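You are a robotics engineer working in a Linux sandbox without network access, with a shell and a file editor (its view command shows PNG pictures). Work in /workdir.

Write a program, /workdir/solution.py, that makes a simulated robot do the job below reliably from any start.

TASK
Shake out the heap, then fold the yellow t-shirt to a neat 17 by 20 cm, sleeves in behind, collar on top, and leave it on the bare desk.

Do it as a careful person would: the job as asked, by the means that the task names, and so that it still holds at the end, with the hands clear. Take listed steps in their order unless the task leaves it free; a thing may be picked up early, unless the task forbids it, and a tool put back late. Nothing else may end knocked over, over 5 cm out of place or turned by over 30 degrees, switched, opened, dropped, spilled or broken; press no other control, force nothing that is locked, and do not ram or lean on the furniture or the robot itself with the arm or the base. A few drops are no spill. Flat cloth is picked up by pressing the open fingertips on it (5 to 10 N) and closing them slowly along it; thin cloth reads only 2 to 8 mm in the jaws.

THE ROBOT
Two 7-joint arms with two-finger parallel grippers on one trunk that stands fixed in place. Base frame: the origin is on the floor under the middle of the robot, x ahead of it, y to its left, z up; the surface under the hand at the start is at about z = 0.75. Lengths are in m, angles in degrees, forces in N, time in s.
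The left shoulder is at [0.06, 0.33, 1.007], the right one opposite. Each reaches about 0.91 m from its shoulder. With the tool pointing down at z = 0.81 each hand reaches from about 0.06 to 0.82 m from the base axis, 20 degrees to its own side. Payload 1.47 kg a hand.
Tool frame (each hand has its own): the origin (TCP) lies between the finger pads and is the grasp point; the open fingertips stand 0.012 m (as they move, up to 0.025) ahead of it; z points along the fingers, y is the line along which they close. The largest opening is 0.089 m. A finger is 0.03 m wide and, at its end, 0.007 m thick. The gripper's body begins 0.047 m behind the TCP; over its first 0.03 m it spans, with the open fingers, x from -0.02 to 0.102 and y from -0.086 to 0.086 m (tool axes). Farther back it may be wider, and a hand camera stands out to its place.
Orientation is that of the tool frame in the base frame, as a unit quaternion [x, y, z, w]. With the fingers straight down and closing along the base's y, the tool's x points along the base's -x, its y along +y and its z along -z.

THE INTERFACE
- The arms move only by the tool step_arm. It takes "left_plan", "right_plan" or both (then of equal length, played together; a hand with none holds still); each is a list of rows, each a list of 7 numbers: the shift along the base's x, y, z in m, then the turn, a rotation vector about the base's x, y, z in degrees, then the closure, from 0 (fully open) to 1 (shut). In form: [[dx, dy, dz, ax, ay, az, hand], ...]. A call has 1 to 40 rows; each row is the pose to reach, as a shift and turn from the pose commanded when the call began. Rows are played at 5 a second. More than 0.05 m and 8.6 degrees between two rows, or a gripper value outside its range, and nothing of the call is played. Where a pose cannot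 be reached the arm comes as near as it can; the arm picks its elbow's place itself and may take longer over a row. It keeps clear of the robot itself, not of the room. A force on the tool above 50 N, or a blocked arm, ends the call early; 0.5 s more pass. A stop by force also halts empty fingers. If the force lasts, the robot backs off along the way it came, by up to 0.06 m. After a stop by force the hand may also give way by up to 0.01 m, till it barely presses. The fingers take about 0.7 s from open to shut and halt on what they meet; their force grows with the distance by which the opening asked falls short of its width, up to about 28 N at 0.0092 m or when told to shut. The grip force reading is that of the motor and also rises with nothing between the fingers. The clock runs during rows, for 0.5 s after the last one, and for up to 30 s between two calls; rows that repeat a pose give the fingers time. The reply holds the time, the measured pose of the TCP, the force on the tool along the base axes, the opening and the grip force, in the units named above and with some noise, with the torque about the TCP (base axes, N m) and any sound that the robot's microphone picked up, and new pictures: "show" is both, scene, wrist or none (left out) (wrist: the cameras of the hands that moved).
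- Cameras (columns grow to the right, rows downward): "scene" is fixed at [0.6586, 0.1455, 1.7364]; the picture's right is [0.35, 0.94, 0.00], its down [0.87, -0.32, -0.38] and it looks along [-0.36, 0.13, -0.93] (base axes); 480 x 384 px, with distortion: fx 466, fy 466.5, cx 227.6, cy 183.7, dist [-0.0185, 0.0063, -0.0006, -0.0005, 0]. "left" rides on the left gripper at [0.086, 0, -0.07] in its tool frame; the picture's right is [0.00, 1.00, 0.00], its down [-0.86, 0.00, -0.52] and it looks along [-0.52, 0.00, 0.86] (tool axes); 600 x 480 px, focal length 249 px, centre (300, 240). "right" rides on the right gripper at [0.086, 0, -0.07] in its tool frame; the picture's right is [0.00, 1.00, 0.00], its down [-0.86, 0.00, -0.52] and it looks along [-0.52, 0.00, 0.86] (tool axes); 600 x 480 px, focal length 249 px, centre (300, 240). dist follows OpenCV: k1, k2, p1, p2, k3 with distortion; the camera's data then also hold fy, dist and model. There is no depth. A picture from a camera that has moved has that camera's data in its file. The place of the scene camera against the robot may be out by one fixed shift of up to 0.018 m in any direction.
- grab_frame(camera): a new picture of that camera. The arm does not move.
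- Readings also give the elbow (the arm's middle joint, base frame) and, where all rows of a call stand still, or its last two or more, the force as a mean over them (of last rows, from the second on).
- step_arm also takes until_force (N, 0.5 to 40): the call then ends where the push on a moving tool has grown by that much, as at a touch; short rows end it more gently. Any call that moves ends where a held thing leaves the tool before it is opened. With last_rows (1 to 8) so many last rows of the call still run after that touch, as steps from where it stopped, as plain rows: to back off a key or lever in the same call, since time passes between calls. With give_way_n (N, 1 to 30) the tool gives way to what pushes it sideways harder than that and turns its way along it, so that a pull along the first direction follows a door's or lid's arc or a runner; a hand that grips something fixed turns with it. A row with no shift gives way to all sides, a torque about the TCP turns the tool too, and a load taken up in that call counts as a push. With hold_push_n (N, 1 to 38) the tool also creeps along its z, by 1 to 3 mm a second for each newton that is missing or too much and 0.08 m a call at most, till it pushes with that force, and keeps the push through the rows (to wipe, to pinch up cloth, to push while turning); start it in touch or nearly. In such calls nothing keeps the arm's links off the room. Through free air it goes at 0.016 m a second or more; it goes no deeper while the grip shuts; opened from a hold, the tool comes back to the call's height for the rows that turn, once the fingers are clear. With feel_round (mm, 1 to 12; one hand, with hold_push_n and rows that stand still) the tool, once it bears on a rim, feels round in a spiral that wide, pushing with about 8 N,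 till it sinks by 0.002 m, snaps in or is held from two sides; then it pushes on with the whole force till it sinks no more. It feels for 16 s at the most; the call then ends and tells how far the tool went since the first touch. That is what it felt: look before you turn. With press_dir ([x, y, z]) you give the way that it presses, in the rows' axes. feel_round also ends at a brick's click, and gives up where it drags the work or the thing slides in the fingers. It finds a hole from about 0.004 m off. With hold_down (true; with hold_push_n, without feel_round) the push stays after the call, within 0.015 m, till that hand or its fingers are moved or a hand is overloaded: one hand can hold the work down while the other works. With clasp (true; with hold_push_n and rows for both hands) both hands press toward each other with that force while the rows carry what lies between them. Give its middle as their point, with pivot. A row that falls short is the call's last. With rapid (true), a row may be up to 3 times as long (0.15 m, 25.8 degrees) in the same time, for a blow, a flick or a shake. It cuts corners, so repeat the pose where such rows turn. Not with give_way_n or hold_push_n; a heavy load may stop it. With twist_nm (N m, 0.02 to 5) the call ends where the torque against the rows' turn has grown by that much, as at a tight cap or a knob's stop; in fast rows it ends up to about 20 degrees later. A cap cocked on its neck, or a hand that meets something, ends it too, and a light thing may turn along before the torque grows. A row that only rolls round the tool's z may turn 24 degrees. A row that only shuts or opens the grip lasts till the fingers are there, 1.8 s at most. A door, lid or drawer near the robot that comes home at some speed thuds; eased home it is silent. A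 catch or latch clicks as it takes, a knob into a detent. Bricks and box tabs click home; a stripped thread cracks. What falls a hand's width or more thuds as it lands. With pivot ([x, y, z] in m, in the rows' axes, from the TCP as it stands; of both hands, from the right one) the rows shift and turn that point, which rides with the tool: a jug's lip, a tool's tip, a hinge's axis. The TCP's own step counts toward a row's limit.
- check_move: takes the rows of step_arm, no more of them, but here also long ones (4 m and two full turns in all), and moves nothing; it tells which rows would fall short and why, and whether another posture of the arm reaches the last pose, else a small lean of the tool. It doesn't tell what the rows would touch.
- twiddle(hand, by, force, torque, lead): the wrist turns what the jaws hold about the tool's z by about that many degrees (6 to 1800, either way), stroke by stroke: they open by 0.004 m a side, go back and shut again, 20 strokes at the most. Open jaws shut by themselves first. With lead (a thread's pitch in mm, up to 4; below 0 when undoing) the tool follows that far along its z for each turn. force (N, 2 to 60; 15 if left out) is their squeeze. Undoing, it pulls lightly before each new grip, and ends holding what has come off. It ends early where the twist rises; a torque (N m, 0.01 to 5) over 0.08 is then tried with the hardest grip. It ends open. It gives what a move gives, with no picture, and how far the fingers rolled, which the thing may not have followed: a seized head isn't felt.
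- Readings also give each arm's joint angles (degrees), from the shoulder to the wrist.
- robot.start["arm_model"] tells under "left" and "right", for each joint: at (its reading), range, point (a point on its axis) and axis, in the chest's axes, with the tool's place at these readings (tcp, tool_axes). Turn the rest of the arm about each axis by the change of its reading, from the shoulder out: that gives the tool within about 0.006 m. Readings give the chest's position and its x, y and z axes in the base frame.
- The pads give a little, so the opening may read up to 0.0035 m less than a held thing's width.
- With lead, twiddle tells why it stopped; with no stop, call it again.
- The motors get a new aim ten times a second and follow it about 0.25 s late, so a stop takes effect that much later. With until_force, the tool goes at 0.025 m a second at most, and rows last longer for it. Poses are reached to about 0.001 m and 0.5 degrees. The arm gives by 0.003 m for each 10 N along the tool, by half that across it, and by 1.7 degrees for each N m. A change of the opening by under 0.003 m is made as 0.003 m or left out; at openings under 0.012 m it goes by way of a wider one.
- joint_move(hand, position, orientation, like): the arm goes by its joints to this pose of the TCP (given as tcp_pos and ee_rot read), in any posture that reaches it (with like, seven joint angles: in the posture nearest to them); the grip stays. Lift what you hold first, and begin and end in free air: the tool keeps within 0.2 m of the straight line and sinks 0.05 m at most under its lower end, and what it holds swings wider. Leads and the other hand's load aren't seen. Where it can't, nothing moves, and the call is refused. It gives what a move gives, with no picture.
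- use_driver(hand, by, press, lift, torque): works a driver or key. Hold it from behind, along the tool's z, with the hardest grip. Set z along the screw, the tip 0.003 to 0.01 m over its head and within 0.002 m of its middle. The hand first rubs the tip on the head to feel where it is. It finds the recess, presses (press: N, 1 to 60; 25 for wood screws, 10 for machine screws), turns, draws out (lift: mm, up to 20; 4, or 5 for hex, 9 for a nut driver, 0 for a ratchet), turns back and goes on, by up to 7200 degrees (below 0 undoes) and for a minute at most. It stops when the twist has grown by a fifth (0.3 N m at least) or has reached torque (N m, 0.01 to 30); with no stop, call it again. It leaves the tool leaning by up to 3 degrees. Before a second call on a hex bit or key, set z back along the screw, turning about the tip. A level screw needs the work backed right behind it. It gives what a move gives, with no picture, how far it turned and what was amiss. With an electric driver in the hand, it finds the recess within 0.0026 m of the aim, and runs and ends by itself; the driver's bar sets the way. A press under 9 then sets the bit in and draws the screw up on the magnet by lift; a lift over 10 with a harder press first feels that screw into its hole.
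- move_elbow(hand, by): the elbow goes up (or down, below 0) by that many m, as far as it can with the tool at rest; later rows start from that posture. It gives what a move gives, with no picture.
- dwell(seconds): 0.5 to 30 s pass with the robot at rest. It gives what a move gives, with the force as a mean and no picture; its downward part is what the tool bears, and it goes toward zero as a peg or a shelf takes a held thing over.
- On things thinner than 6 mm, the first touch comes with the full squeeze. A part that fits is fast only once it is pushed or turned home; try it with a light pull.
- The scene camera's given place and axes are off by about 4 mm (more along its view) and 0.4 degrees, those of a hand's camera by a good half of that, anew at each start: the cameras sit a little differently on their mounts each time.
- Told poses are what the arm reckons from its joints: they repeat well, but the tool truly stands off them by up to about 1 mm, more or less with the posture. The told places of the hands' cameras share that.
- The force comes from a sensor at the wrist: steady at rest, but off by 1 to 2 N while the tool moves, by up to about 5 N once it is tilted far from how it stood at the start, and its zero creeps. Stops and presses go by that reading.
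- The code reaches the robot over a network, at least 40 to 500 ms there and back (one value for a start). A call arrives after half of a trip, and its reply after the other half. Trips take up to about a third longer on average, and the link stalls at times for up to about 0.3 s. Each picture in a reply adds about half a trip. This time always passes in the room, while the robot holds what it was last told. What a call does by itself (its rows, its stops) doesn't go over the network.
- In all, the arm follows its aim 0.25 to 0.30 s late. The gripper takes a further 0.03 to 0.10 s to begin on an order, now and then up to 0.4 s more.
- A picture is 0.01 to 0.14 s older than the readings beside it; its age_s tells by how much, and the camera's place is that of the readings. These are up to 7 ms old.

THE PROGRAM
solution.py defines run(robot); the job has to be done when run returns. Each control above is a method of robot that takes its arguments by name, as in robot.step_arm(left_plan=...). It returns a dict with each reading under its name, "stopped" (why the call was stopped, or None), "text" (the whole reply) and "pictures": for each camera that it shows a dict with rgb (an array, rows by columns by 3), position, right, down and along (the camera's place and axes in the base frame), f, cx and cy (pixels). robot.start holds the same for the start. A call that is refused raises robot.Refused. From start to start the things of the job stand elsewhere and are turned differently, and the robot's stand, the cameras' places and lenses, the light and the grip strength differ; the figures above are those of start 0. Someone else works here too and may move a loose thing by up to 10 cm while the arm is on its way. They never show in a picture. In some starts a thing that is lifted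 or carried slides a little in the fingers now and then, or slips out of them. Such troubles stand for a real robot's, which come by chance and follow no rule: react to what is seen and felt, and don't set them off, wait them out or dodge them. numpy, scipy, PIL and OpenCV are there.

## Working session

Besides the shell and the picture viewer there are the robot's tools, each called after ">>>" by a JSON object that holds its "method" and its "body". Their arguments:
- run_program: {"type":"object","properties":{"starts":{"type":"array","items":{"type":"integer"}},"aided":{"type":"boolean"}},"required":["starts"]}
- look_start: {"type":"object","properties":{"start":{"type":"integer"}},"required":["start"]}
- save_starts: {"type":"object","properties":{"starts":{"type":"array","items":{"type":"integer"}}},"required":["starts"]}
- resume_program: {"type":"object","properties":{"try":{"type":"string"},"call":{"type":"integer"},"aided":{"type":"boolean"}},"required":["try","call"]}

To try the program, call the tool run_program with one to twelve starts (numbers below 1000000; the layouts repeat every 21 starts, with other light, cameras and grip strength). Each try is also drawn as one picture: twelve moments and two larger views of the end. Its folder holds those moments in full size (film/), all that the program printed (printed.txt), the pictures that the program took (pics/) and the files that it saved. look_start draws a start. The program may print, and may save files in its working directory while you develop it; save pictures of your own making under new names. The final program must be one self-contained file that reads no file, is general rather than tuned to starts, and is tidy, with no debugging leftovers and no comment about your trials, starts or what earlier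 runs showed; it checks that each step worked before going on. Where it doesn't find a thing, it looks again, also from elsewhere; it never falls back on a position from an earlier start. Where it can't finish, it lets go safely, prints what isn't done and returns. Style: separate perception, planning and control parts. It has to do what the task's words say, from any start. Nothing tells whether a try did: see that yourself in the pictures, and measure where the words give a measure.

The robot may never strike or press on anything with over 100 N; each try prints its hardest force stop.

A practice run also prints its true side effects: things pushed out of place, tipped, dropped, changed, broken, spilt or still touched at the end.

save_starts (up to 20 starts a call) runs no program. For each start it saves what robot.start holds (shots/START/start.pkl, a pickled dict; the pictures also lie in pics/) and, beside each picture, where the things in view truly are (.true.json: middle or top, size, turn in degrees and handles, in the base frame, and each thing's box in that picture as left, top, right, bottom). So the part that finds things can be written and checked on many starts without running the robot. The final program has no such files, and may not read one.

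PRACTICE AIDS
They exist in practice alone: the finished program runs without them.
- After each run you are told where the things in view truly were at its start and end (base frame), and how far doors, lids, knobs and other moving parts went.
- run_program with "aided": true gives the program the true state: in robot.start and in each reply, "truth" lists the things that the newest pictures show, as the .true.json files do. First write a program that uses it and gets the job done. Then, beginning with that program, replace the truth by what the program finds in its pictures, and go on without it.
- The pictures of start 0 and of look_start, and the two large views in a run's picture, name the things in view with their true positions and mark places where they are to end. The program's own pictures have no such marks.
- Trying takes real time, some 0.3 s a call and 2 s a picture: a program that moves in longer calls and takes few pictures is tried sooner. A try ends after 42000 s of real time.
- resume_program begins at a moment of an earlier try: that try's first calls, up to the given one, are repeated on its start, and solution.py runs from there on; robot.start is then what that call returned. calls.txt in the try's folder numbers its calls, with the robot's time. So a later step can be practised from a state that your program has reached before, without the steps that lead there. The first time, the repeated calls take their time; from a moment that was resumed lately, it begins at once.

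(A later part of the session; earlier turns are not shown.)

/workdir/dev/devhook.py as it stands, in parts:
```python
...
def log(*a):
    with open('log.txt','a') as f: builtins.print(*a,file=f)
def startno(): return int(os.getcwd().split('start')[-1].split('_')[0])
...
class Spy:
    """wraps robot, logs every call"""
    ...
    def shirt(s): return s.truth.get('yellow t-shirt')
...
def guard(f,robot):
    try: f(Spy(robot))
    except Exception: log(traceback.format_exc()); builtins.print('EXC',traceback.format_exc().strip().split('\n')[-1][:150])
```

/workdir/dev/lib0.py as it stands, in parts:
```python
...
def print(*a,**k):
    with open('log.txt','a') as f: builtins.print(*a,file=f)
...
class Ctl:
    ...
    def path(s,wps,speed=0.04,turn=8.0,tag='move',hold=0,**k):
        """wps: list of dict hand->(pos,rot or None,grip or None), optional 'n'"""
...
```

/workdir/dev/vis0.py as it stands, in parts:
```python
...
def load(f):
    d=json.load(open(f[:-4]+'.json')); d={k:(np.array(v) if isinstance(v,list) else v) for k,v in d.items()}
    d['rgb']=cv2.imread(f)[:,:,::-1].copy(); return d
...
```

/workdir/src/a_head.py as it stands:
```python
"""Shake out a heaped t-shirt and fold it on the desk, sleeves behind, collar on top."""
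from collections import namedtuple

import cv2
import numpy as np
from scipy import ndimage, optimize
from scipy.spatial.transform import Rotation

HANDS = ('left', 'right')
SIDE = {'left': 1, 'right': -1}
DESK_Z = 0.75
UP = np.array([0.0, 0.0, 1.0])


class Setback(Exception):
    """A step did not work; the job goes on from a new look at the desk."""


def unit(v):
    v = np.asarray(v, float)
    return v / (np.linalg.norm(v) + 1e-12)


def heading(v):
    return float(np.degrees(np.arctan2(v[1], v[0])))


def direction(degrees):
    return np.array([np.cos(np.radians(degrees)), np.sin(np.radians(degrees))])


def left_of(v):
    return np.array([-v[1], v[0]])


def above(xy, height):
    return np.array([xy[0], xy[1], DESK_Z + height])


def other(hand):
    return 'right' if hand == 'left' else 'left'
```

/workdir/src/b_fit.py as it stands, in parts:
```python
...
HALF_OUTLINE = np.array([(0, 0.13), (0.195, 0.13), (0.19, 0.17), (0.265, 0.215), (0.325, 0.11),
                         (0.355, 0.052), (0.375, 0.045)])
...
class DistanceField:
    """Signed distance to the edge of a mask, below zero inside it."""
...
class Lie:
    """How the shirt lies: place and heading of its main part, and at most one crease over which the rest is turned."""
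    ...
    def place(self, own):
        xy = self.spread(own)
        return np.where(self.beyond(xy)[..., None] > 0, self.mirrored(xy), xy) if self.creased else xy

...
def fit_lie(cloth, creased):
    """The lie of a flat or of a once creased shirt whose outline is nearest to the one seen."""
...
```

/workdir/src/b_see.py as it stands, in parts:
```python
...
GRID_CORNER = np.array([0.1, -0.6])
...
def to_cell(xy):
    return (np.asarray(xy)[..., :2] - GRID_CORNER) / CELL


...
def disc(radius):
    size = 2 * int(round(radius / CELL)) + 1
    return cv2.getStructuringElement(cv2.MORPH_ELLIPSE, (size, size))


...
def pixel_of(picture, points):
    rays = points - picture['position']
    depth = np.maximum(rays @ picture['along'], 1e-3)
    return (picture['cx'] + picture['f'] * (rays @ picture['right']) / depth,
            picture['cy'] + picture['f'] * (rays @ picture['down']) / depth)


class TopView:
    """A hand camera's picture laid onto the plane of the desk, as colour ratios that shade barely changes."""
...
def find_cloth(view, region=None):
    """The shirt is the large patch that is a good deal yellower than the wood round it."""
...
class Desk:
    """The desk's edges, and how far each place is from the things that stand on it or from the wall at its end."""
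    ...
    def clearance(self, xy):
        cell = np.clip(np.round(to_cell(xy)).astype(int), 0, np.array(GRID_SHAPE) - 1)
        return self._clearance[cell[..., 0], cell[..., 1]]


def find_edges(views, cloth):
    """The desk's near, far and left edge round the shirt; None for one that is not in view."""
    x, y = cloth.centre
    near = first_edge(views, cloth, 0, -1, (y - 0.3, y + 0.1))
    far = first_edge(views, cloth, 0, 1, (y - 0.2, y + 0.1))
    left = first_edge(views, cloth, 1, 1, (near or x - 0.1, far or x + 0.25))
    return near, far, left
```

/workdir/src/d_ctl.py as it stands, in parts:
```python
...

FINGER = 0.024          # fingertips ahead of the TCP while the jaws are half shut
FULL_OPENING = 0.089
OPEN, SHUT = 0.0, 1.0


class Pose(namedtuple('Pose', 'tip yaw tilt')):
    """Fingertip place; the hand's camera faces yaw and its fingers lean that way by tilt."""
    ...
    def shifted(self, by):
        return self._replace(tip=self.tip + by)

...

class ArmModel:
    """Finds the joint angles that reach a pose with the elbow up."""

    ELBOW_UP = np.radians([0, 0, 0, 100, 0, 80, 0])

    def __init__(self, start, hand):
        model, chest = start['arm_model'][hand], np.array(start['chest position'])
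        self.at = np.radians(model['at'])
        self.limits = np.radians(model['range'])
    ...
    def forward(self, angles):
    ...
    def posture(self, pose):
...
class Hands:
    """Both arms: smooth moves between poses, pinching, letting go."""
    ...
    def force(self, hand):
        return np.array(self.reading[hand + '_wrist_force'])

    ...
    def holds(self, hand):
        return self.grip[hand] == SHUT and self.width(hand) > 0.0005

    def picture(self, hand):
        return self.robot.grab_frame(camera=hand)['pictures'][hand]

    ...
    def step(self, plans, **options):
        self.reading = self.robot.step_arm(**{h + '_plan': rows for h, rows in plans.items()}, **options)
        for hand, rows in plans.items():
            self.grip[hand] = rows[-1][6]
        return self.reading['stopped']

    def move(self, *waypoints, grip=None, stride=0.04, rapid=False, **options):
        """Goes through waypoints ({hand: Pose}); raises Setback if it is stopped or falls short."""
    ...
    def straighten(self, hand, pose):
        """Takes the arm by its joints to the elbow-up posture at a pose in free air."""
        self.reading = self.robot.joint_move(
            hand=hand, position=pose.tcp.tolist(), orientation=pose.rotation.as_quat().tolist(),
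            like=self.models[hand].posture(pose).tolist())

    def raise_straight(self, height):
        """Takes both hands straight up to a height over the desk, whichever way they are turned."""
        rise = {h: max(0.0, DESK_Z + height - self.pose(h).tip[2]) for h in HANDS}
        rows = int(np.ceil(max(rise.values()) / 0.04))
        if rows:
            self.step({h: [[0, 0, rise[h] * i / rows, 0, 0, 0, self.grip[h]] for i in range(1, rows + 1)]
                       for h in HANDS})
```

View /workdir/dev/m1.png

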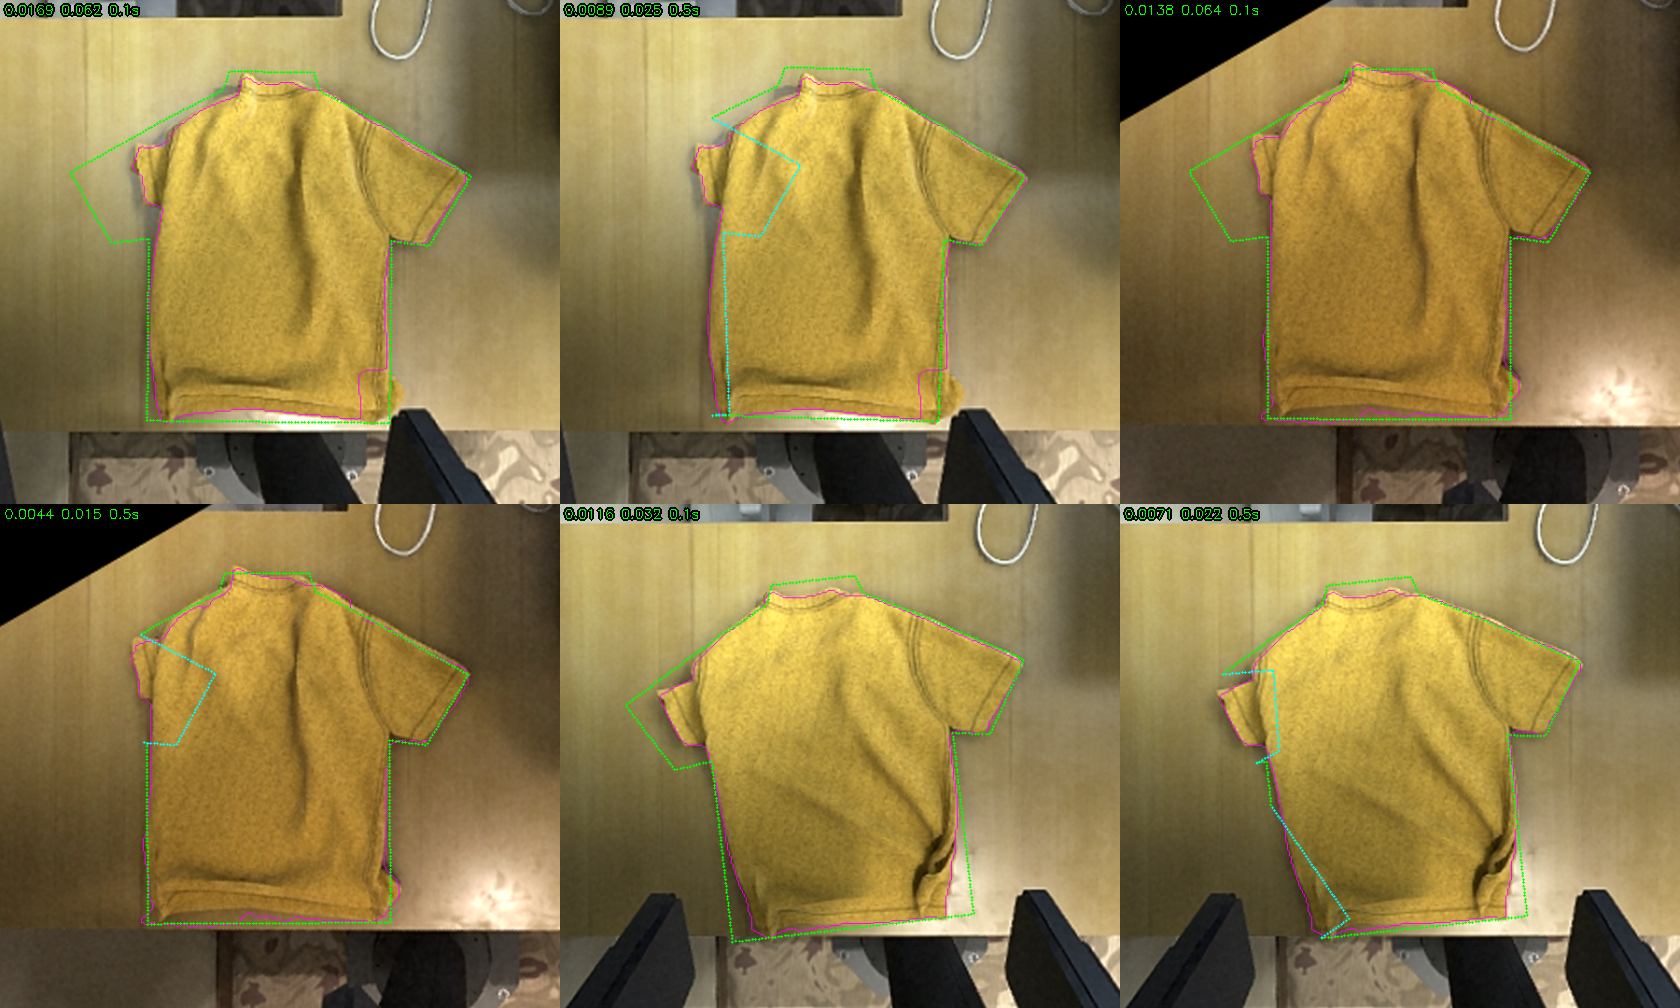

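```bash
cd /workdir; python3 - <<'E'
s=open('src/d_ctl.py').read()
a=s.index("FINGER = 0.024"); b=s.index("class ArmModel")
pose=s[a:b]
s=s[:a]+"FULL_OPENING = 0.089\nOPEN, SHUT = 0.0, 1.0\n\n\n"+s[b:]
open('src/d_ctl.py','w').write(s)
pose=pose.replace("FULL_OPENING = 0.089\nOPEN, SHUT = 0.0, 1.0\n","""SHOULDER = {hand: np.array([0.06, 0.33 * SIDE[hand], 1.007]) for hand in HANDS}
ARM_LENGTH, WRIST_OFFSET, TOOL_LENGTH = 0.649, 0.076, 0.247
""")
open('src/c_plan.py','w').write('''

# ---------------------------------------------------------------- planning

'''+pose+'''def spare_reach(hand, tip, yaw, tilt):
    """How much farther the arm could stretch at a pose; tilt may be an array."""
    lean = np.radians(tilt)[..., None]
    fingers = np.sin(lean) * np.r_[direction(yaw), 0] - np.cos(lean) * UP
    wrist = tip - (FINGER + TOOL_LENGTH) * fingers - SHOULDER[hand]
    axial = (wrist * fingers).sum(-1)
    radial = np.sqrt(np.maximum((wrist ** 2).sum(-1) - axial ** 2, 0))
    return ARM_LENGTH - np.hypot(axial, radial - WRIST_OFFSET)


def outward(hand, tip):
    return heading(tip[:2] - SHOULDER[hand][:2])


def tilts_at(tip, least):
    return np.arange(least, max(least, min(85, 50 + 150 * (tip[2] - DESK_Z))) + 1, 2.5)


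def reaching(hand, tip, yaw=None, least_tilt=0):
    """The pose at a fingertip place that leans the fingers no more than the arm's reach asks for."""
    yaw = outward(hand, tip) if yaw is None else yaw
    tilts = tilts_at(tip, least_tilt)
    spare = spare_reach(hand, tip, yaw, tilts)
    return Pose(np.asarray(tip, float), yaw, tilts[np.argmax(spare >= min(0.035, spare.max() - 0.002))])


def reach_margin(hand, tip):
    return spare_reach(hand, tip, outward(hand, tip), tilts_at(tip, 0)).max()


def park_pose(desk, hand):
    y = min(0.6, desk.left - 0.19) if hand == 'left' else -0.36
    return Pose(np.array([0.33, y, DESK_Z + 0.37]), 0, 10)


def look_pose(desk, hand, xy, height=0.42):
    """Puts the hand's camera over a place, with the fingers outside the picture of it."""
    return reaching(hand, above((max(0.24, xy[0] - 0.13), min(xy[1], desk.left - 0.16)), height), 0, 20)


def jutting_corners(cloth):
    """Pinch places just inside the corners that jut out of the cloth, with the share of cloth round each."""
    kernel = disc(0.045).astype(np.float32)
    share = cv2.filter2D(cloth.mask.astype(np.float32), -1, kernel / kernel.sum())
    shares = share[tuple(np.round(to_cell(cloth.outline)).astype(int).T)]
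    corners = []
    for i in np.argsort(shares):
        if all(np.linalg.norm(cloth.outline[i] - tip) > 0.05 for tip, _ in corners) and len(corners) < 8:
            corners.append((cloth.outline[i], shares[i]))
    return [(inside_of(cloth, tip), share) for tip, share in corners]


def inside_of(cloth, tip, depth=0.02):
    near = cloth.points[np.linalg.norm(cloth.points - tip, axis=1) < 0.04]
    return tip + depth * unit(near.mean(0) - tip)


def choose_corner(desk, cloth, tried):
    """The hand and the place for a first hold on a crumpled shirt."""
    def cost(choice):
        hand, (xy, share) = choice
        return (share + 5 * max(0, 0.17 - desk.clearance(xy)) + 10 * max(0, 0.04 - reach_margin(hand, above(xy, 0)))
                + 0.05 * (hand == 'right') + 0.2 * sum(np.linalg.norm(xy - t) < 0.03 for t in tried))
    hand, (xy, _) = min(((hand, corner) for hand in HANDS for corner in jutting_corners(cloth)), key=cost)
    return hand, xy


def best_place(desk, xs, need):
    """The (x, y) for which need(x, y) -> (fingertip places by hand, cloth places) leaves most reach and room."""
    def score(place):
        tips, cloth = need(*place)
        reach = min(reach_margin(hand, tip) for hand, tip in tips)
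        room = min(min(desk.clearance(tip) - 0.11 for _, tip in tips if tip[2] < DESK_Z + 0.18),
                   min(desk.left - 0.13 - tip[1] for _, tip in tips), desk.clearance(np.array(cloth)).min() - 0.02)
        return min(reach, room) + 0.1 * (min(reach, 0.12) + min(room, 0.08))
    return np.array(max(((x, y) for x in xs for y in np.arange(desk.left - 0.85, desk.left - 0.2, 0.015)), key=score))


def trail_track(hand, middle):
    """Fingertip places that lower the hanging shirt along the desk, its free end toward the other hand."""
    return [above(middle + (0, SIDE[hand] * aside), height)
            for aside, height in ((-0.17, 0.50), (-0.13, 0.42), (0.17, 0.12), (0.25, 0.06))]


def trail_place(desk, hand):
    def need(x, y):
        tips = [(hand, tip) for tip in trail_track(hand, np.array([x, y]))]
        tips += [(other(hand), above((x + dx, y - 0.17 * SIDE[hand]), 0)) for dx in (-0.06, 0.06)]
        return tips, [(x + dx, y + dy) for dx in (-0.1, 0.1) for dy in (-0.22, 0, 0.22)]
    return best_place(desk, desk.near + np.array([0.15, 0.18, 0.21]), need)


def pair_tips(middle, height, span):
    return {hand: above(middle + (0, SIDE[hand] * span / 2), height) for hand in HANDS}


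def pair_poses(middle, height, span):
    return {hand: reaching(hand, tip, least_tilt=25) for hand, tip in pair_tips(middle, height, span).items()}


def laying_track(end, way, length):
    """(middle, height) of two hands that lay a hanging sheet down moving along x, way being +1 or -1."""
    return [(end - (way * back, 0), height) for back, height in
            ((length + 0.03, length + 0.04), (length - 0.02, length - 0.05), (0.06, 0.04), (0, 0.012))]


def laying_place(desk, x, way, length, span, half_width):
    def need(x, y):
        tips = [item for middle, height in laying_track(np.array([x, y]), way, length)
                for item in pair_tips(middle, height, span).items()]
        return tips, [(x - way * back, y + side * aside) for side in (-1, 1)
                      for back, aside in ((0, half_width), (0.1, half_width), (length, 0.13))]
    return best_place(desk, [x], need)
''')
E
cat > dev/exp10.py <<'E'


import sys; sys.path.insert(0,'/workdir/dev')
from devhook import *
class Job:
    def __init__(self, robot):
        self.robot=robot; self.hands=Hands(robot); self.desk=None; self.var=dict(opening=0.035,close='a'); self.k=0
    def survey(self):
        H=self.hands
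        H.raise_straight(0.36)
        y=min(H.pose('left').tip[1],0.4)-0.04
        H.straighten('right',Pose(np.array([0.33,-0.36,1.12]),0,10))
        H.straighten('left',Pose(np.array([0.42,y,1.2]),0,20))
        views=[TopView(H.picture('left'))]
        cloth=find_cloth(views[0]); x,y=cloth.centre
        for dy in (-0.5,-0.2):
            H.move({'left':reaching('left',above((max(0.24,x-0.07),y+dy),0.45),0,20)},stride=0.048)
            views.append(TopView(H.picture('left')))
        cloth=find_cloth(views[-1]); e=find_edges(views,cloth); log('EDGES',e)
        self.desk=Desk(views,*e)
    def travel(self,goals,grip=None):
        H=self.hands; ways=[]
        here={h:H.pose(h) for h in goals}
        far=max(np.linalg.norm((here[h].tip-goals[h].tip)[:2]) for h in goals)
        if far>0.03:
            for P in (here,goals):
                w={h:reaching(h,above(p.tip,0.18),p.yaw,p.tilt) for h,p in P.items() if p.tip[2]<DESK_Z+0.17}
                if w: ways.append(w if P is here else {**goals,**w})
        H.move(*ways,goals,grip=grip,stride=0.048)
    def look(self,xy,hand='left',park=True,height=0.42,tag=''):
        H=self.hands; goals={hand:look_pose(self.desk,hand,xy,height)}
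        if park: goals[other(hand)]=park_pose(self.desk,other(hand))
        self.travel(goals)
        H.move({hand:goals[hand]},grip=OPEN) if H.grip[hand]!=OPEN else None
        for h in goals:
            off=np.abs(H.models[h].posture(goals[h])-H.reading[h+'_joint angles'])
            if off.max()>45: log('POSTURE',h,off.round()); H.straighten(h,goals[h])
        pic=H.picture(hand); view=TopView(pic); self.k+=1
        pickle.dump((pic,self.robot.shirt,self.robot.n),open(f'look{self.k:02d}_{tag}.pkl','wb'))
        cloth=find_cloth(view,self.desk.surround)
        if cloth is None: raise Setback('no shirt')
        return cloth
    def pinch(self,poses):
        H=self.hands; g=1-self.var['opening']/FULL_OPENING
        self.travel({h:p.shifted(0.02*UP) for h,p in poses.items()},grip=g)
        for h,p in poses.items():
            if not H.move({h:p.shifted(-0.008*UP)},until_force=3,stride=0.014): log('NOTOUCH')
        v=self.var['close']; nar=1-0.013/FULL_OPENING
        if v=='a': H.step({h:[[0]*6+[x] for x in (g+(nar-g)/3,g+(nar-g)*2/3,nar,1.0)] for h in poses},hold_push_n=7)
        elif v=='b':
            H.step({h:[[0]*6+[x] for x in ((g+nar)/2,nar)] for h in poses},hold_push_n=7)
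            H.step({h:[[0,0,0.004,0,0,0,1.0]]+[[0,0,0.005,0,0,0,1.0]] for h in poses})
        elif v=='c': H.step({h:[[0]*6+[1.0]] for h in poses},hold_push_n=6)
        H.move({h:reaching(h,above(p.tip,0.06),p.yaw,p.tilt) for h,p in poses.items()},stride=0.02)
        if not all(H.holds(h) for h in poses): raise Setback('missed')
    def let_go(self,hands):
        H=self.hands; g=0.55
        H.move({h:H.pose(h) for h in hands},grip=g)
        H.move({h:reaching(h,H.pose(h).tip+0.07*UP,H.pose(h).yaw,H.pose(h).tilt) for h in hands})
    def shake(self,hands,way=0):
        H=self.hands
        H.step({h:[[x*way,0,z,0,0,0,1.0] for x,z in ((0.04,-0.10),(0,0),(0.04,-0.10),(0,0),(0,0),(0,0),(0,0))] for h in hands},rapid=True)
        if not all(H.holds(h) for h in hands): raise Setback('lost in shake')
    def stretch(self,middle,height,span,limit):
        H=self.hands
        P=pair_poses(middle,height,limit-0.04)
        at=lambda s:{h:P[h]._replace(tip=t) for h,t in pair_tips(middle,height,s).items()}
        H.move(at(span),at(span),at(span))
        pull=lambda:(H.force('right')-H.force('left'))[1]/2
        zero=pull(); T=[]
        while span<limit:
            span+=0.012; H.move(at(span),at(span)); T.append(round(pull()-zero,2))
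            if pull()-zero>0.9: break
        log('STRETCH',round(span,3),T)
        if not all(H.holds(h) for h in HANDS): raise Setback('lost in stretch')
        return span
    def lay(self,end,way,length,span):
        tr=[pair_poses(m,h,span) for m,h in laying_track(end,way,length)]
        self.hands.move(tr[0],tr[0],tr[0]); self.hands.move(*tr[1:],stride=self.var.get('stride',0.045))
        self.let_go(HANDS)
    def open_out(self,cloth):
        H=self.hands; D=self.desk
        hand,xy=choose_corner(D,cloth,self.tried); self.tried.append(xy); log('CORNER',hand,xy)
        if hand=='right': self.travel({'left':park_pose(D,'left')})
        self.pinch({hand:reaching(hand,above(xy,0.002),least_tilt=10)})
        for turn in range(4):
            mid=trail_place(D,hand); track=[reaching(hand,t,least_tilt=10) for t in trail_track(hand,mid)]; log('TRAIL',hand,mid)
            p=H.pose(hand)
            if turn==0: H.move({hand:reaching(hand,above(p.tip[:2]+(0,-0.04*SIDE[hand]),0.3))},{hand:reaching(hand,above(mid+(0,0.05*SIDE[hand]),0.56),least_tilt=30)})
            else: H.move({hand:reaching(hand,above(mid+(0,0.05*SIDE[hand]),0.56),least_tilt=30),other(hand):park_pose(D,other(hand))})
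            self.shake([hand])
            H.move(*[{hand:t} for t in track],stride=0.045)
            free=other(hand)
            cloth=self.look(mid-(0,0.13*SIDE[hand]),free,park=False,height=0.33,tag='rope')
            held=H.pose(hand).tip[:2]
            tip=cloth.outline[np.argmax(np.linalg.norm(cloth.outline-held,axis=1))]; xy=inside_of(cloth,tip)
            span=np.linalg.norm(xy-held); log('FAR',xy,span)
            self.pinch({free:reaching(free,above(xy,0.002),least_tilt=10)})
            end=laying_place(D,D.near+0.03,-1,0.26,0.40,0.2); log('END',end)
            hang=end+(0.14,0)
            H.move(pair_poses(hang,0.2,span-0.04))
            span=self.stretch(hang,0.42,span-0.04,0.46)
            if span>=self.var.get('minspan',0.38) and turn>=self.var.get('minturn',0) or turn==3: break
            H.move({hand:H.pose(hand)},grip=OPEN); hand=free
        self.shake(HANDS,1)
        self.lay(end,-1,0.26,span)
        return end+(0.13,0)
    def by_shoulders(self,lie,cloth,half,way):
        H=self.hands; D=self.desk
        a=np.interp(half,HALF_OUTLINE[:2:-1,1],HALF_OUTLINE[:2:-1,0])-0.02
        pts=sorted([lie.place((a,s*half)) for s in (1,-1)],key=lambda p:-p[1])
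        for i,p in enumerate(pts):
            f=DistanceField(cloth.mask,GRID_CORNER); d=f(cloth.points); ok=cloth.points[(d<-0.013)&(d>-0.022)]
            pts[i]=ok[np.argmin(np.linalg.norm(ok-p,axis=1))]
        span=np.linalg.norm(pts[0]-pts[1]); log('SHOULDERS',pts,span,[reach_margin(h,above(p,0)) for h,p in zip(HANDS,pts)])
        self.pinch({h:reaching(h,above(p,0.002),least_tilt=20) for h,p in zip(HANDS,pts)})
        L=a
        end=laying_place(D,D.near+(0.025+L if way>0 else D.far-D.near-0.04-L),way,L,2*half-0.02,0.215); log('END',end)
        hang=np.array([max(0.36,D.near+0.15),end[1]])
        H.move({h:reaching(h,above(p,0.2),least_tilt=20) for h,p in zip(HANDS,pts)})
        span=self.stretch(hang,0.48,span-0.05,2*half+0.04)
        self.shake(HANDS,1)
        self.lay(end,way,L,span)
        return np.array([(D.near+D.far)/2,end[1]])
def job(robot):
    J=Job(robot); n=startno()//21; J.tried=[]
    J.var.update(opening=(0.035,0.027)[n%2],close='abc'[n%3],minturn=(n//2)%2); log('VAR',J.var)
    J.survey(); D=J.desk
    xy=np.array([(D.near+D.far)/2,D.left-0.3]); lays=0; halves=[0.085,0.115,0.15,0.18]
    for it in range(9):
        try:
            cloth=J.look(xy,tag='state'); xy=cloth.centre
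            if cloth.area<0.035: lie=None
            else:
                lie=min((fit_lie(cloth,c) for c in (False,True)),key=lambda l:l.error+0.002*l.creased); log('LIE',lie.numbers.round(3),round(lie.error,4),round(lie.worst,3),'area',round(cloth.area,4),'print',cloth.print_area)
            if lays>=3 or robot._r and J.hands.reading['time_s']>260: break
            T=robot.shirt; N,C,Dd=np.array(T['neck'][:2]),*np.array(T['own_corners'])[2:,:2]
            if lie is not None and lie.error<0.014 and np.linalg.norm(lie.place((0.365,0))-N)<0.05:
                way=(1,-1)[(n//4+lays)%2]; half=halves[(n+lays)%4]; log('LAY',way,half)
                xy=J.by_shoulders(lie,cloth,half,way); lays+=1
            else: xy=J.open_out(cloth)
        except Setback as e:
            log('SETBACK',e); J.let_go(HANDS)
    print('lays',lays)
def run(robot): guard(job,robot)
E
cat > dev/build.sh <<'E'
cd /workdir; cat src/a_head.py src/b_see.py src/b_fit.py src/c_plan.py src/d_ctl.py "$@" > solution.py
E
sh dev/build.sh dev/exp10.py
cat > dev/fake.py <<'E'
"""kinematic stand-in for the robot with a painted desk, to catch slips of the pen and reach faults"""
import pickle,numpy as np,cv2,sys,os
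from scipy.spatial.transform import Rotation as Rot
sys.path.insert(0,'/workdir'); sys.path.insert(0,'/workdir/dev')
import solution as S
CEN={0:(.515,.094),1:(.515,-.106),3:(.665,-.156),5:(.465,.244),7:(.615,.094),8:(.415,.194),10:(.715,-.106),11:(.515,.294),13:(.565,.144),14:(.515,-.006),15:(.565,-.056),17:(.665,-.056),18:(.565,-.106)}
class Fake:
    class Refused(Exception): pass
    def __init__(s,n):
        s.start=pickle.load(open(f'/workdir/shots/{n}/start.pkl','rb')); s.r=dict(s.start); s.c=np.array(CEN[n]); s.M={h:S.ArmModel(s.start,h) for h in S.HANDS}
        s.poly=s.c+(-.06,.46)+.08*np.array([S.direction(a)*(1+.3*(i%2)) for i,a in enumerate(range(0,360,36))]); s.faults=[]; s.neck=[0,0,0]; s.ink=None
    def _set(s,h,p,R,g=None):
        s.r[h+'_tcp_pos']=list(p); s.r[h+'_ee_rot']=list(R.as_quat())
        if g is not None: s.r[h+'_gripper_width']=max(.003,.089*(1-g))
    def _out(s,stop=None):
        s.r=dict(s.r,stopped=stop,text='',truth=[dict(name='yellow t-shirt',neck=s.neck,own_corners=[[0,0,0]]*4)]); return dict(s.r)
    def _q(s,h):
        class P: tcp=np.array(s.r[h+'_tcp_pos']); rotation=Rot.from_quat(s.r[h+'_ee_rot'])
        q=s.M[h].posture(P); t=s.M[h].forward(np.radians(q))[0]; s.r[h+'_joint angles']=list(q); return np.linalg.norm(t-P.tcp)
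    def joint_move(s,hand,position,orientation,like): s._set(hand,position,Rot.from_quat(orientation)); s._q(hand); s.r['time_s']+=4.3; return s._out()
    def dwell(s,seconds): s.r['time_s']+=seconds; return s._out()
    def step_arm(s,rapid=False,**k):
        for h in S.HANDS:
            rows=k.get(h+'_plan')
            if not rows: continue
            assert 1<=len(rows)<=40; n=len(rows); R=np.array(rows); m=3 if rapid else 1
            a=np.vstack([np.zeros(3),R[:,:3]]); Q=Rot.from_rotvec(np.vstack([np.zeros(3),R[:,3:6]]),degrees=True)
            assert np.linalg.norm(np.diff(a,axis=0),axis=1).max()<=.05*m+1e-9,('step',np.linalg.norm(np.diff(a,axis=0),axis=1).max())
            assert np.degrees((Q[1:]*Q[:-1].inv()).magnitude()).max()<=8.6*m,'turn'
            p0,R0=np.array(s.r[h+'_tcp_pos']),Rot.from_quat(s.r[h+'_ee_rot'])
            for i in sorted({*range(1,n,4),n}):
                s._set(h,p0+a[i],Q[i]*R0,R[i-1,6]); e=s._q(h)
                if e>.004 and abs(Rot.from_quat(s.r[h+'_ee_rot']).apply([1,0,0])[0]+1)>.01: s.faults.append((h,(p0+a[i]).round(2),round(e,3)))
        s.r['time_s']+=.2*n+.8
        return s._out('touch' if 'until_force' in k else None)
    def grab_frame(s,camera):
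        R=Rot.from_quat(s.r[camera+'_ee_rot']); p=dict(position=s.r[camera+'_tcp_pos']+R.apply([.086,0,-.07]),right=R.apply([0,1,0]),down=R.apply([-.857,0,-.515]),along=R.apply([-.515,0,.857]),f=249.,cx=300.,cy=240.)
        im=np.full((480,600,3),(120,110,100),np.uint8)
        def poly(P,c):
            u,v=S.pixel_of(p,np.c_[P,np.full(len(P),.752)]); cv2.fillPoly(im,[np.clip(np.c_[u,v],-2e4,2e4).astype(np.int32)],c)
        def rect(a,b,c,d,col): poly(s.c+np.array([(a,c),(b,c),(b,d),(a,d)]),col)
        rect(-.223,.223,-.63,.64,(170,140,85)); rect(.077,.31,-.4,-.087,(200,200,200)); rect(-.2,0,-.6,-.41,(80,110,160)); poly(s.poly,(180,140,55))
        if s.ink is not None: poly(s.ink,(60,120,170))
        p['rgb']=im; return dict(s._out(),pictures={camera:p})
E
cat > dev/t_fake.py <<'E'
import sys,os,time; sys.path.insert(0,'/workdir/dev')
from fake import *
os.makedirs('/tmp/f/000_start1',exist_ok=True); os.chdir('/tmp/f/000_start1'); open('log.txt','w')
for n in (1,3,5,8,10,11):
    F=Fake(n); R=S.Spy(F); J=S.Job(R); J.tried=[]; t=time.time(); S.log('=====',n)
    J.survey(); D=J.desk; c=J.look(np.array([(D.near+D.far)/2,D.left-0.3]))
    look=J.look
    def look2(xy,*a,**k):
        if k.get('tag')=='rope': F.poly=xy+np.array([(-.05,-.06),(.05,-.06),(.05,.06),(-.05,.06)])
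        return look(xy,*a,**k)
    J.look=look2; J.var['minturn']=1
    xy=J.open_out(c)
    for way in (1,-1):
        lie=S.Lie([*xy,0 if way<0 else np.pi]); F.poly=lie.place(S.OUTLINE); c=J.look(xy); xy=J.by_shoulders(lie,c,0.11,way)
    print(n,round(F.r['time_s']),round(time.time()-t,1),F.faults[:6],len(F.faults))
E
python3 dev/t_fake.py; grep -E '^(=|TRAIL|END|EDGES|SHOULD|POST)' /tmp/f/000_start1/log.txt | cut -c1-150
```

```text
1 174 3.6 [('left', array([0.31, 0.31, 0.78]), np.float64(0.165)), ('left', array([0.31, 0.31, 0.78]), np.float64(0.165)), ('left', array([0.31, 0.31, 0.82]), np.float64(0.197)), ('left', array([0.31, 0.31, 0.85]), np.float64(0.113)), ('right', array([ 0.31, -0.17,  0.82]), np.float64(0.009)), ('left', array([0.31, 0.31, 0.89]), np.float64(0.058))] 6
3 175 3.5 [] 0
5 182 3.7 [] 0
8 181 3.6 [('left', array([0.23, 0.48, 0.83]), np.float64(0.154)), ('left', array([0.23, 0.48, 0.79]), np.float64(0.19)), ('left', array([0.23, 0.48, 0.79]), np.float64(0.197)), ('left', array([0.23, 0.48, 0.77]), np.float64(0.244)), ('left', array([0.23, 0.48, 0.77]), np.float64(0.244)), ('left', array([0.23, 0.48, 0.77]), np.float64(0.244))] 13
10 175 3.6 [] 0
11 182 3.7 [('right', array([0.29, 0.24, 1.1 ]), np.float64(0.082)), ('right', array([0.33, 0.35, 1.03]), np.float64(0.081))] 2
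===== 1
EDGES (0.29200000000000004, 0.74, 0.5360000000000001)
TRAIL left [0.442 0.106]
END [0.322 0.076]
TRAIL right [0.442 0.151]
END [0.322 0.076]
SHOULDERS [array([0.338, 0.186]), array([ 0.338, -0.034])] 0.21999999999999997 [np.float64(0.5254005143437582), np.float64(0.4498582883530948)]
END [0.622 0.166]
SHOULDERS [array([0.63 , 0.276]), array([0.63 , 0.056])] 0.21999999999999997 [np.float64(0.30286649842772617), np.float64(0.194610804788235)]
END [0.395 0.151]
===== 3
EDGES (0.44200000000000006, 0.89, 0.4860000000000001)
TRAIL left [0.592 0.056]
END [0.472 0.026]
TRAIL right [0.592 0.101]
END [0.472 0.026]
SHOULDERS [array([0.488, 0.136]), array([ 0.488, -0.084])] 0.21999999999999997 [np.float64(0.39481430872137524), np.float64(0.3738655435974348)]
END [0.772 0.101]
SHOULDERS [array([0.78 , 0.212]), array([ 0.78 , -0.008])] 0.22000000000000008 [np.float64(0.155275532804518), np.float64(0.09836180614679169)]
END [ 0.545 -0.004]
===== 5
EDGES (0.24200000000000002, 0.69, 0.886)
TRAIL left [0.392 0.456]
END [0.272 0.426]
TRAIL right [0.392 0.231]
END [0.272 0.426]
SHOULDERS [array([0.286, 0.536]), array([0.286, 0.316])] 0.22000000000000008 [np.float64(0.5309310732964254), np.float64(0.1984204475429709)]
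END [0.572 0.441]
SHOULDERS [array([0.58, 0.55]), array([0.58, 0.33])] 0.22000000000000008 [np.float64(0.31009163166326287), np.float64(0.04841997614356586)]
END [0.345 0.381]
===== 8
EDGES (0.192, 0.64, 0.836)
TRAIL left [0.342 0.406]
END [0.222 0.376]
TRAIL right [0.342 0.181]
END [0.222 0.376]
SHOULDERS [array([0.236, 0.486]), array([0.236, 0.266])] 0.22000000000000008 [np.float64(0.5819756924042131), np.float64(0.2577097461876834)]
END [0.522 0.436]
SHOULDERS [array([0.53 , 0.546]), array([0.53 , 0.326])] 0.22000000000000008 [np.float64(0.35285534492204973), np.float64(0.08068293048861941)]
END [0.295 0.376]
===== 10
EDGES (0.492, 0.94, 0.5360000000000001)
TRAIL left [0.642 0.106]
END [0.522 0.076]
TRAIL right [0.642 0.106]
END [0.522 0.076]
SHOULDERS [array([0.536, 0.186]), array([ 0.536, -0.034])] 0.21999999999999997 [np.float64(0.37064745251957965), np.float64(0.3138113430443582)]
END [0.822 0.106]
SHOULDERS [array([0.83 , 0.216]), array([ 0.83 , -0.004])] 0.22000000000000008 [np.float64(0.10834061201018907), np.float64(0.052376012665456995)]
END [0.595 0.001]
===== 11
EDGES (0.29200000000000004, 0.74, 0.936)
TRAIL left [0.442 0.506]
END [0.322 0.476]
TRAIL right [0.442 0.281]
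END [0.322 0.476]
SHOULDERS [array([0.338, 0.586]), array([0.338, 0.366])] 0.21999999999999997 [np.float64(0.4734317461960539), np.float64(0.1362104787702847)]
END [0.622 0.461]
SHOULDERS [array([0.63 , 0.572]), array([0.63, 0.35])] 0.22199999999999986 [np.float64(0.2597599501437627), np.float64(0.0025801064131806273)]
END [0.395 0.386]
```

```bash
cd /workdir; python3 - <<'E'
import sys,pickle; sys.path.insert(0,'.')
from solution import *
np.set_printoptions(precision=3,suppress=True)
st=pickle.load(open('shots/1/start.pkl','rb')); M=ArmModel(st,'left')
for j4 in (-3,0,20,90,150,165,175,181):
    t,R,P,A=M.forward(np.radians([0,0,0,j4,0,80,0])); 
    print(j4,np.linalg.norm((P[5]-SHOULDER['left'])[[0,2]]).round(3),end='; ')
print()
for h,tilts in ((0,(-20,-10,0,10,25)),(0.2,(-10,0,10,25,50)),(0.4,(0,10,25,50,80))):
  for D in (0.15,0.2,0.25,0.3,0.35):
    o=[]
    for t in tilts:
        p=Pose(np.array([0.06+D,0.33,0.75+h]),0,t); q=M.posture(p); e=np.linalg.norm(M.forward(np.radians(q))[0]-p.tcp)
        o.append(f"{t}:{0.649-spare_reach('left',p.tip,0,np.array(t*1.)):.2f} "+(f"{q[[1,3,5]].round()}" if e<.003 else 'X'))
    print(h,D,*o)
M=ArmModel(st,'right')
for tip in ((0.29,0.26,1.09),(0.33,0.37,1.02)):
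    p=reaching('right',np.array(tip),least_tilt=25); print(p,M.posture(p),spare_reach('right',p.tip,p.yaw,np.array(p.tilt)))
E
```

```text
-3 0.632; 0 0.636; 20 0.649; 90 0.542; 150 0.293; 165 0.217; 175 0.165; 181 0.134; 
0 0.15 -20:0.17 [-21. 173.  47.] -10:0.12 X 0:0.08 X 10:0.03 X 25:0.05 X
0 0.2 -20:0.22 [-10. 164.  46.] -10:0.17 [-20. 173.  37.] 0:0.12 X 10:0.08 X 25:0.05 X
0 0.25 -20:0.27 [ -1. 154.  47.] -10:0.22 [ -9. 164.  36.] 0:0.17 [-17. 173.  24.] 10:0.13 X 25:0.08 X
0 0.3 -20:0.32 [  7. 144.  49.] -10:0.27 [ -1. 154.  37.] 0:0.22 [ -7. 164.  23.] 10:0.18 [-11. 172.   8.] 25:0.12 X
0 0.35 -20:0.37 [ 14. 134.  52.] -10:0.32 [  7. 144.  39.] 0:0.27 [  1. 154.  25.] 10:0.23 [ -2. 163.   9.] 25:0.17 [  2. 174. -20.]
0.2 0.15 -10:0.25 [-60. 158.  92.] 0:0.23 [-74. 163.  91.] 10:0.20 [-90. 169.  91.] 25:0.16 X 50:0.12 X
0.2 0.2 -10:0.28 [-47. 152.  85.] 0:0.25 [-60. 159.  81.] 10:0.21 [-74. 166.  78.] 25:0.16 [-100.  176.   79.] 50:0.08 X
0.2 0.25 -10:0.31 [-35. 146.  80.] 0:0.28 [-46. 153.  73.] 10:0.23 [-59. 162.  67.] 25:0.17 [-80. 174.  61.] 50:0.06 X
0.2 0.3 -10:0.35 [-24. 138.  76.] 0:0.31 [-34. 147.  68.] 10:0.27 [-45. 156.  59.] 25:0.20 [-62. 169.  48.] 50:0.07 X
0.2 0.35 -10:0.39 [-14. 129.  75.] 0:0.35 [-24. 139.  65.] 10:0.30 [-33. 148.  54.] 25:0.23 [-46. 163.  38.] 50:0.11 X
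0.4 0.15 0:0.42 [-55. 123. 113.] 10:0.40 [-65. 128. 107.] 25:0.36 [-80. 137.  98.] 50:0.28 [-107.  153.   85.] 80:0.17 X
0.4 0.2 0:0.43 [-47. 120. 107.] 10:0.40 [-57. 126. 100.] 25:0.36 [-72. 137.  90.] 50:0.27 [-99. 156.  74.] 80:0.14 X
0.4 0.25 0:0.45 [-39. 116. 103.] 10:0.42 [-48. 123.  95.] 25:0.36 [-63. 136.  82.] 50:0.26 [-89. 157.  63.] 80:0.12 X
0.4 0.3 0:0.47 [-30. 110. 100.] 10:0.43 [-39. 119.  90.] 25:0.38 [-54. 133.  76.] 50:0.26 [-78. 156.  52.] 80:0.12 X
0.4 0.35 0:0.50 [-21. 103.  97.] 10:0.46 [-30. 114.  87.] 25:0.39 [-44. 129.  70.] 50:0.28 [-66. 154.  42.] 80:0.13 [-81. 181.  -0.]
Pose(tip=array([0.29, 0.26, 1.09]), yaw=68.70264595096624, tilt=np.float64(25.0)) [68.616  9.259  0.076 90.953 -0.004 54.78  -0.005] 0.11024254275134171
Pose(tip=array([0.33, 0.37, 1.02]), yaw=68.9076604941725, tilt=np.float64(25.0)) [68.819 36.449  0.12  62.745 -0.078 55.799  0.029] 0.03856938220264439
```

```bash
cd /workdir; python3 - <<'E'
s=open('src/c_plan.py').read()
a=s.index("def spare_reach"); b=s.index("def park_pose")
s=s[:a]+'''def extension(hand, tip, yaw, tilts):
    """How far the arm is stretched at a fingertip place, for each of several tilts."""
    lean = np.radians(tilts)[:, None]
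    fingers = np.sin(lean) * np.r_[direction(yaw), 0] - np.cos(lean) * UP
    wrist = tip - (FINGER + TOOL_LENGTH) * fingers - SHOULDER[hand]
    axial = (wrist * fingers).sum(1)
    return np.hypot(axial, np.sqrt(np.maximum((wrist ** 2).sum(1) - axial ** 2, 0)) - WRIST_OFFSET)


def outward(hand, tip):
    return heading(tip[:2] - SHOULDER[hand][:2])


def tilts_at(tip):
    return np.arange(-25, min(85, 50 + 150 * (tip[2] - DESK_Z)) + 1, 2.5)


def reaching(hand, tip, yaw=None, tilt=0):
    """The pose at a fingertip place whose lean is nearest to tilt, with the arm neither stretched nor cramped."""
    yaw = outward(hand, tip) if yaw is None else yaw
    tilts = tilts_at(tip)
    stretch = extension(hand, tip, yaw, tilts)
    strain = np.maximum(0, np.maximum(stretch - (ARM_LENGTH - 0.035), 0.25 - stretch))
    return Pose(np.asarray(tip, float), yaw, tilts[np.argmin(strain + 2e-4 * np.abs(tilts - tilt))])


def reach_margin(hand, tip):
    return ARM_LENGTH - extension(hand, tip, outward(hand, tip), tilts_at(tip)).min()


def reaching_both(tips):
    """Poses for two hands side by side, turned so little toward each other that their cameras stay apart."""
    yaws = {hand: outward(hand, tip) for hand, tip in tips.items()}
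    room = 30 + 500 * max(0, np.linalg.norm(tips['left'] - tips['right']) - 0.22)
    excess = max(0, yaws['right'] - yaws['left'] - room)
    ease = {hand: np.clip(reach_margin(hand, tip), 0.01, 0.3) ** 2 for hand, tip in tips.items()}
    return {hand: reaching(hand, tip, yaws[hand] + SIDE[hand] * excess * ease[hand] / sum(ease.values()))
            for hand, tip in tips.items()}


'''+s[b:]
s=s.replace('''    return reaching(hand, above((max(0.24, xy[0] - 0.13), min(xy[1], desk.left - 0.16)), height), 0, 20)
''','''    yaw = 0 if hand == 'left' else outward(hand, xy)
    x, y = xy - 0.3 * height * direction(yaw)
    return reaching(hand, above((max(0.24, x), min(y, desk.left - 0.16)), height), yaw, 20)
''')
s=s.replace("    return {hand: reaching(hand, tip, least_tilt=25) for hand, tip in pair_tips(middle, height, span).items()}","    return reaching_both(pair_tips(middle, height, span))")
s+='''

def sheet_place(desk):
    """Where the hands end that lay down the shirt held by two far corners, so that both reach it afterwards."""
    def need(x, y):
        tips = [item for middle, height in laying_track(np.array([x, y]), -1, 0.26)
                for item in pair_tips(middle, height, 0.4).items()]
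        tips += [(hand, above((x + 0.23, y - 0.02 * SIDE[hand]), 0)) for hand in HANDS]
        return tips, [(x + ahead, y + side * aside) for side in (-1, 1) for ahead, aside in ((0.1, 0.2), (0.25, 0.12))]
    return best_place(desk, desk.near + np.array([0.01, 0.03]), need)
'''
s=s.replace("tips += [(other(hand), above((x + dx, y - 0.17 * SIDE[hand]), 0)) for dx in (-0.06, 0.06)]","tips += [(other(hand), above((x + dx, y - 0.13 * SIDE[hand]), 0)) for dx in (-0.06, 0.06)]")
s=s.replace("return min(reach, room) + 0.1 * (min(reach, 0.12) + min(room, 0.08))","return min(reach, room, 0.04) + 0.1 * (min(reach, 0.2) + min(room, 0.08))")
open('src/c_plan.py','w').write(s)
s=open('dev/exp10.py').read()
s=s.replace(",least_tilt=10","").replace(",least_tilt=30",",tilt=20").replace("end=laying_place(D,D.near+0.03,-1,0.26,0.40,0.2)","end=sheet_place(D)")
s=s.replace("self.pinch({h:reaching(h,above(p,0.002),least_tilt=20) for h,p in zip(HANDS,pts)})","self.pinch(reaching_both({h:above(p,0.002) for h,p in zip(HANDS,pts)}))")
s=s.replace("H.move({h:reaching(h,above(p,0.2),least_tilt=20) for h,p in zip(HANDS,pts)})","H.move(reaching_both({h:above(p,0.2) for h,p in zip(HANDS,pts)}))")
s=s.replace("P=pair_poses(middle,height,limit-0.04)","P=pair_poses(middle,height,span+0.04)")
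open('dev/exp10.py','w').write(s)
E
sh dev/build.sh dev/exp10.py; python3 dev/t_fake.py; grep -E '^(=|TRAIL|END|POST)' /tmp/f/000_start1/log.txt | tr '\n' ' ' | sed 's/=====/\n/g'
```

```text
1 174 3.6 [] 0
3 174 3.6 [] 0
5 178 3.6 [] 0
8 178 3.6 [] 0
10 176 3.6 [] 0
11 178 3.6 [] 0

 1 TRAIL left [0.442 0.091] END [0.302 0.016] TRAIL right [0.442 0.061] END [0.302 0.016] END [0.622 0.136] END [0.395 0.046] 
 3 TRAIL left [0.592 0.041] END [ 0.452 -0.004] TRAIL right [0.592 0.011] END [ 0.452 -0.004] END [0.772 0.086] END [ 0.545 -0.004] 
 5 TRAIL left [0.392 0.396] END [0.252 0.321] TRAIL right [0.392 0.231] END [0.252 0.321] END [0.572 0.441] END [0.345 0.381] 
 8 TRAIL left [0.342 0.391] END [0.202 0.271] TRAIL right [0.342 0.181] END [0.202 0.271] END [0.522 0.421] END [0.295 0.331] 
 10 TRAIL left [0.642 0.091] END [0.502 0.016] TRAIL right [0.642 0.061] END [0.502 0.016] END [0.822 0.121] END [0.595 0.001] 
 11 TRAIL left [0.442 0.446] END [0.302 0.356] TRAIL right [0.442 0.281] END [0.302 0.356] END [0.622 0.461] END [0.395 0.386] 
```

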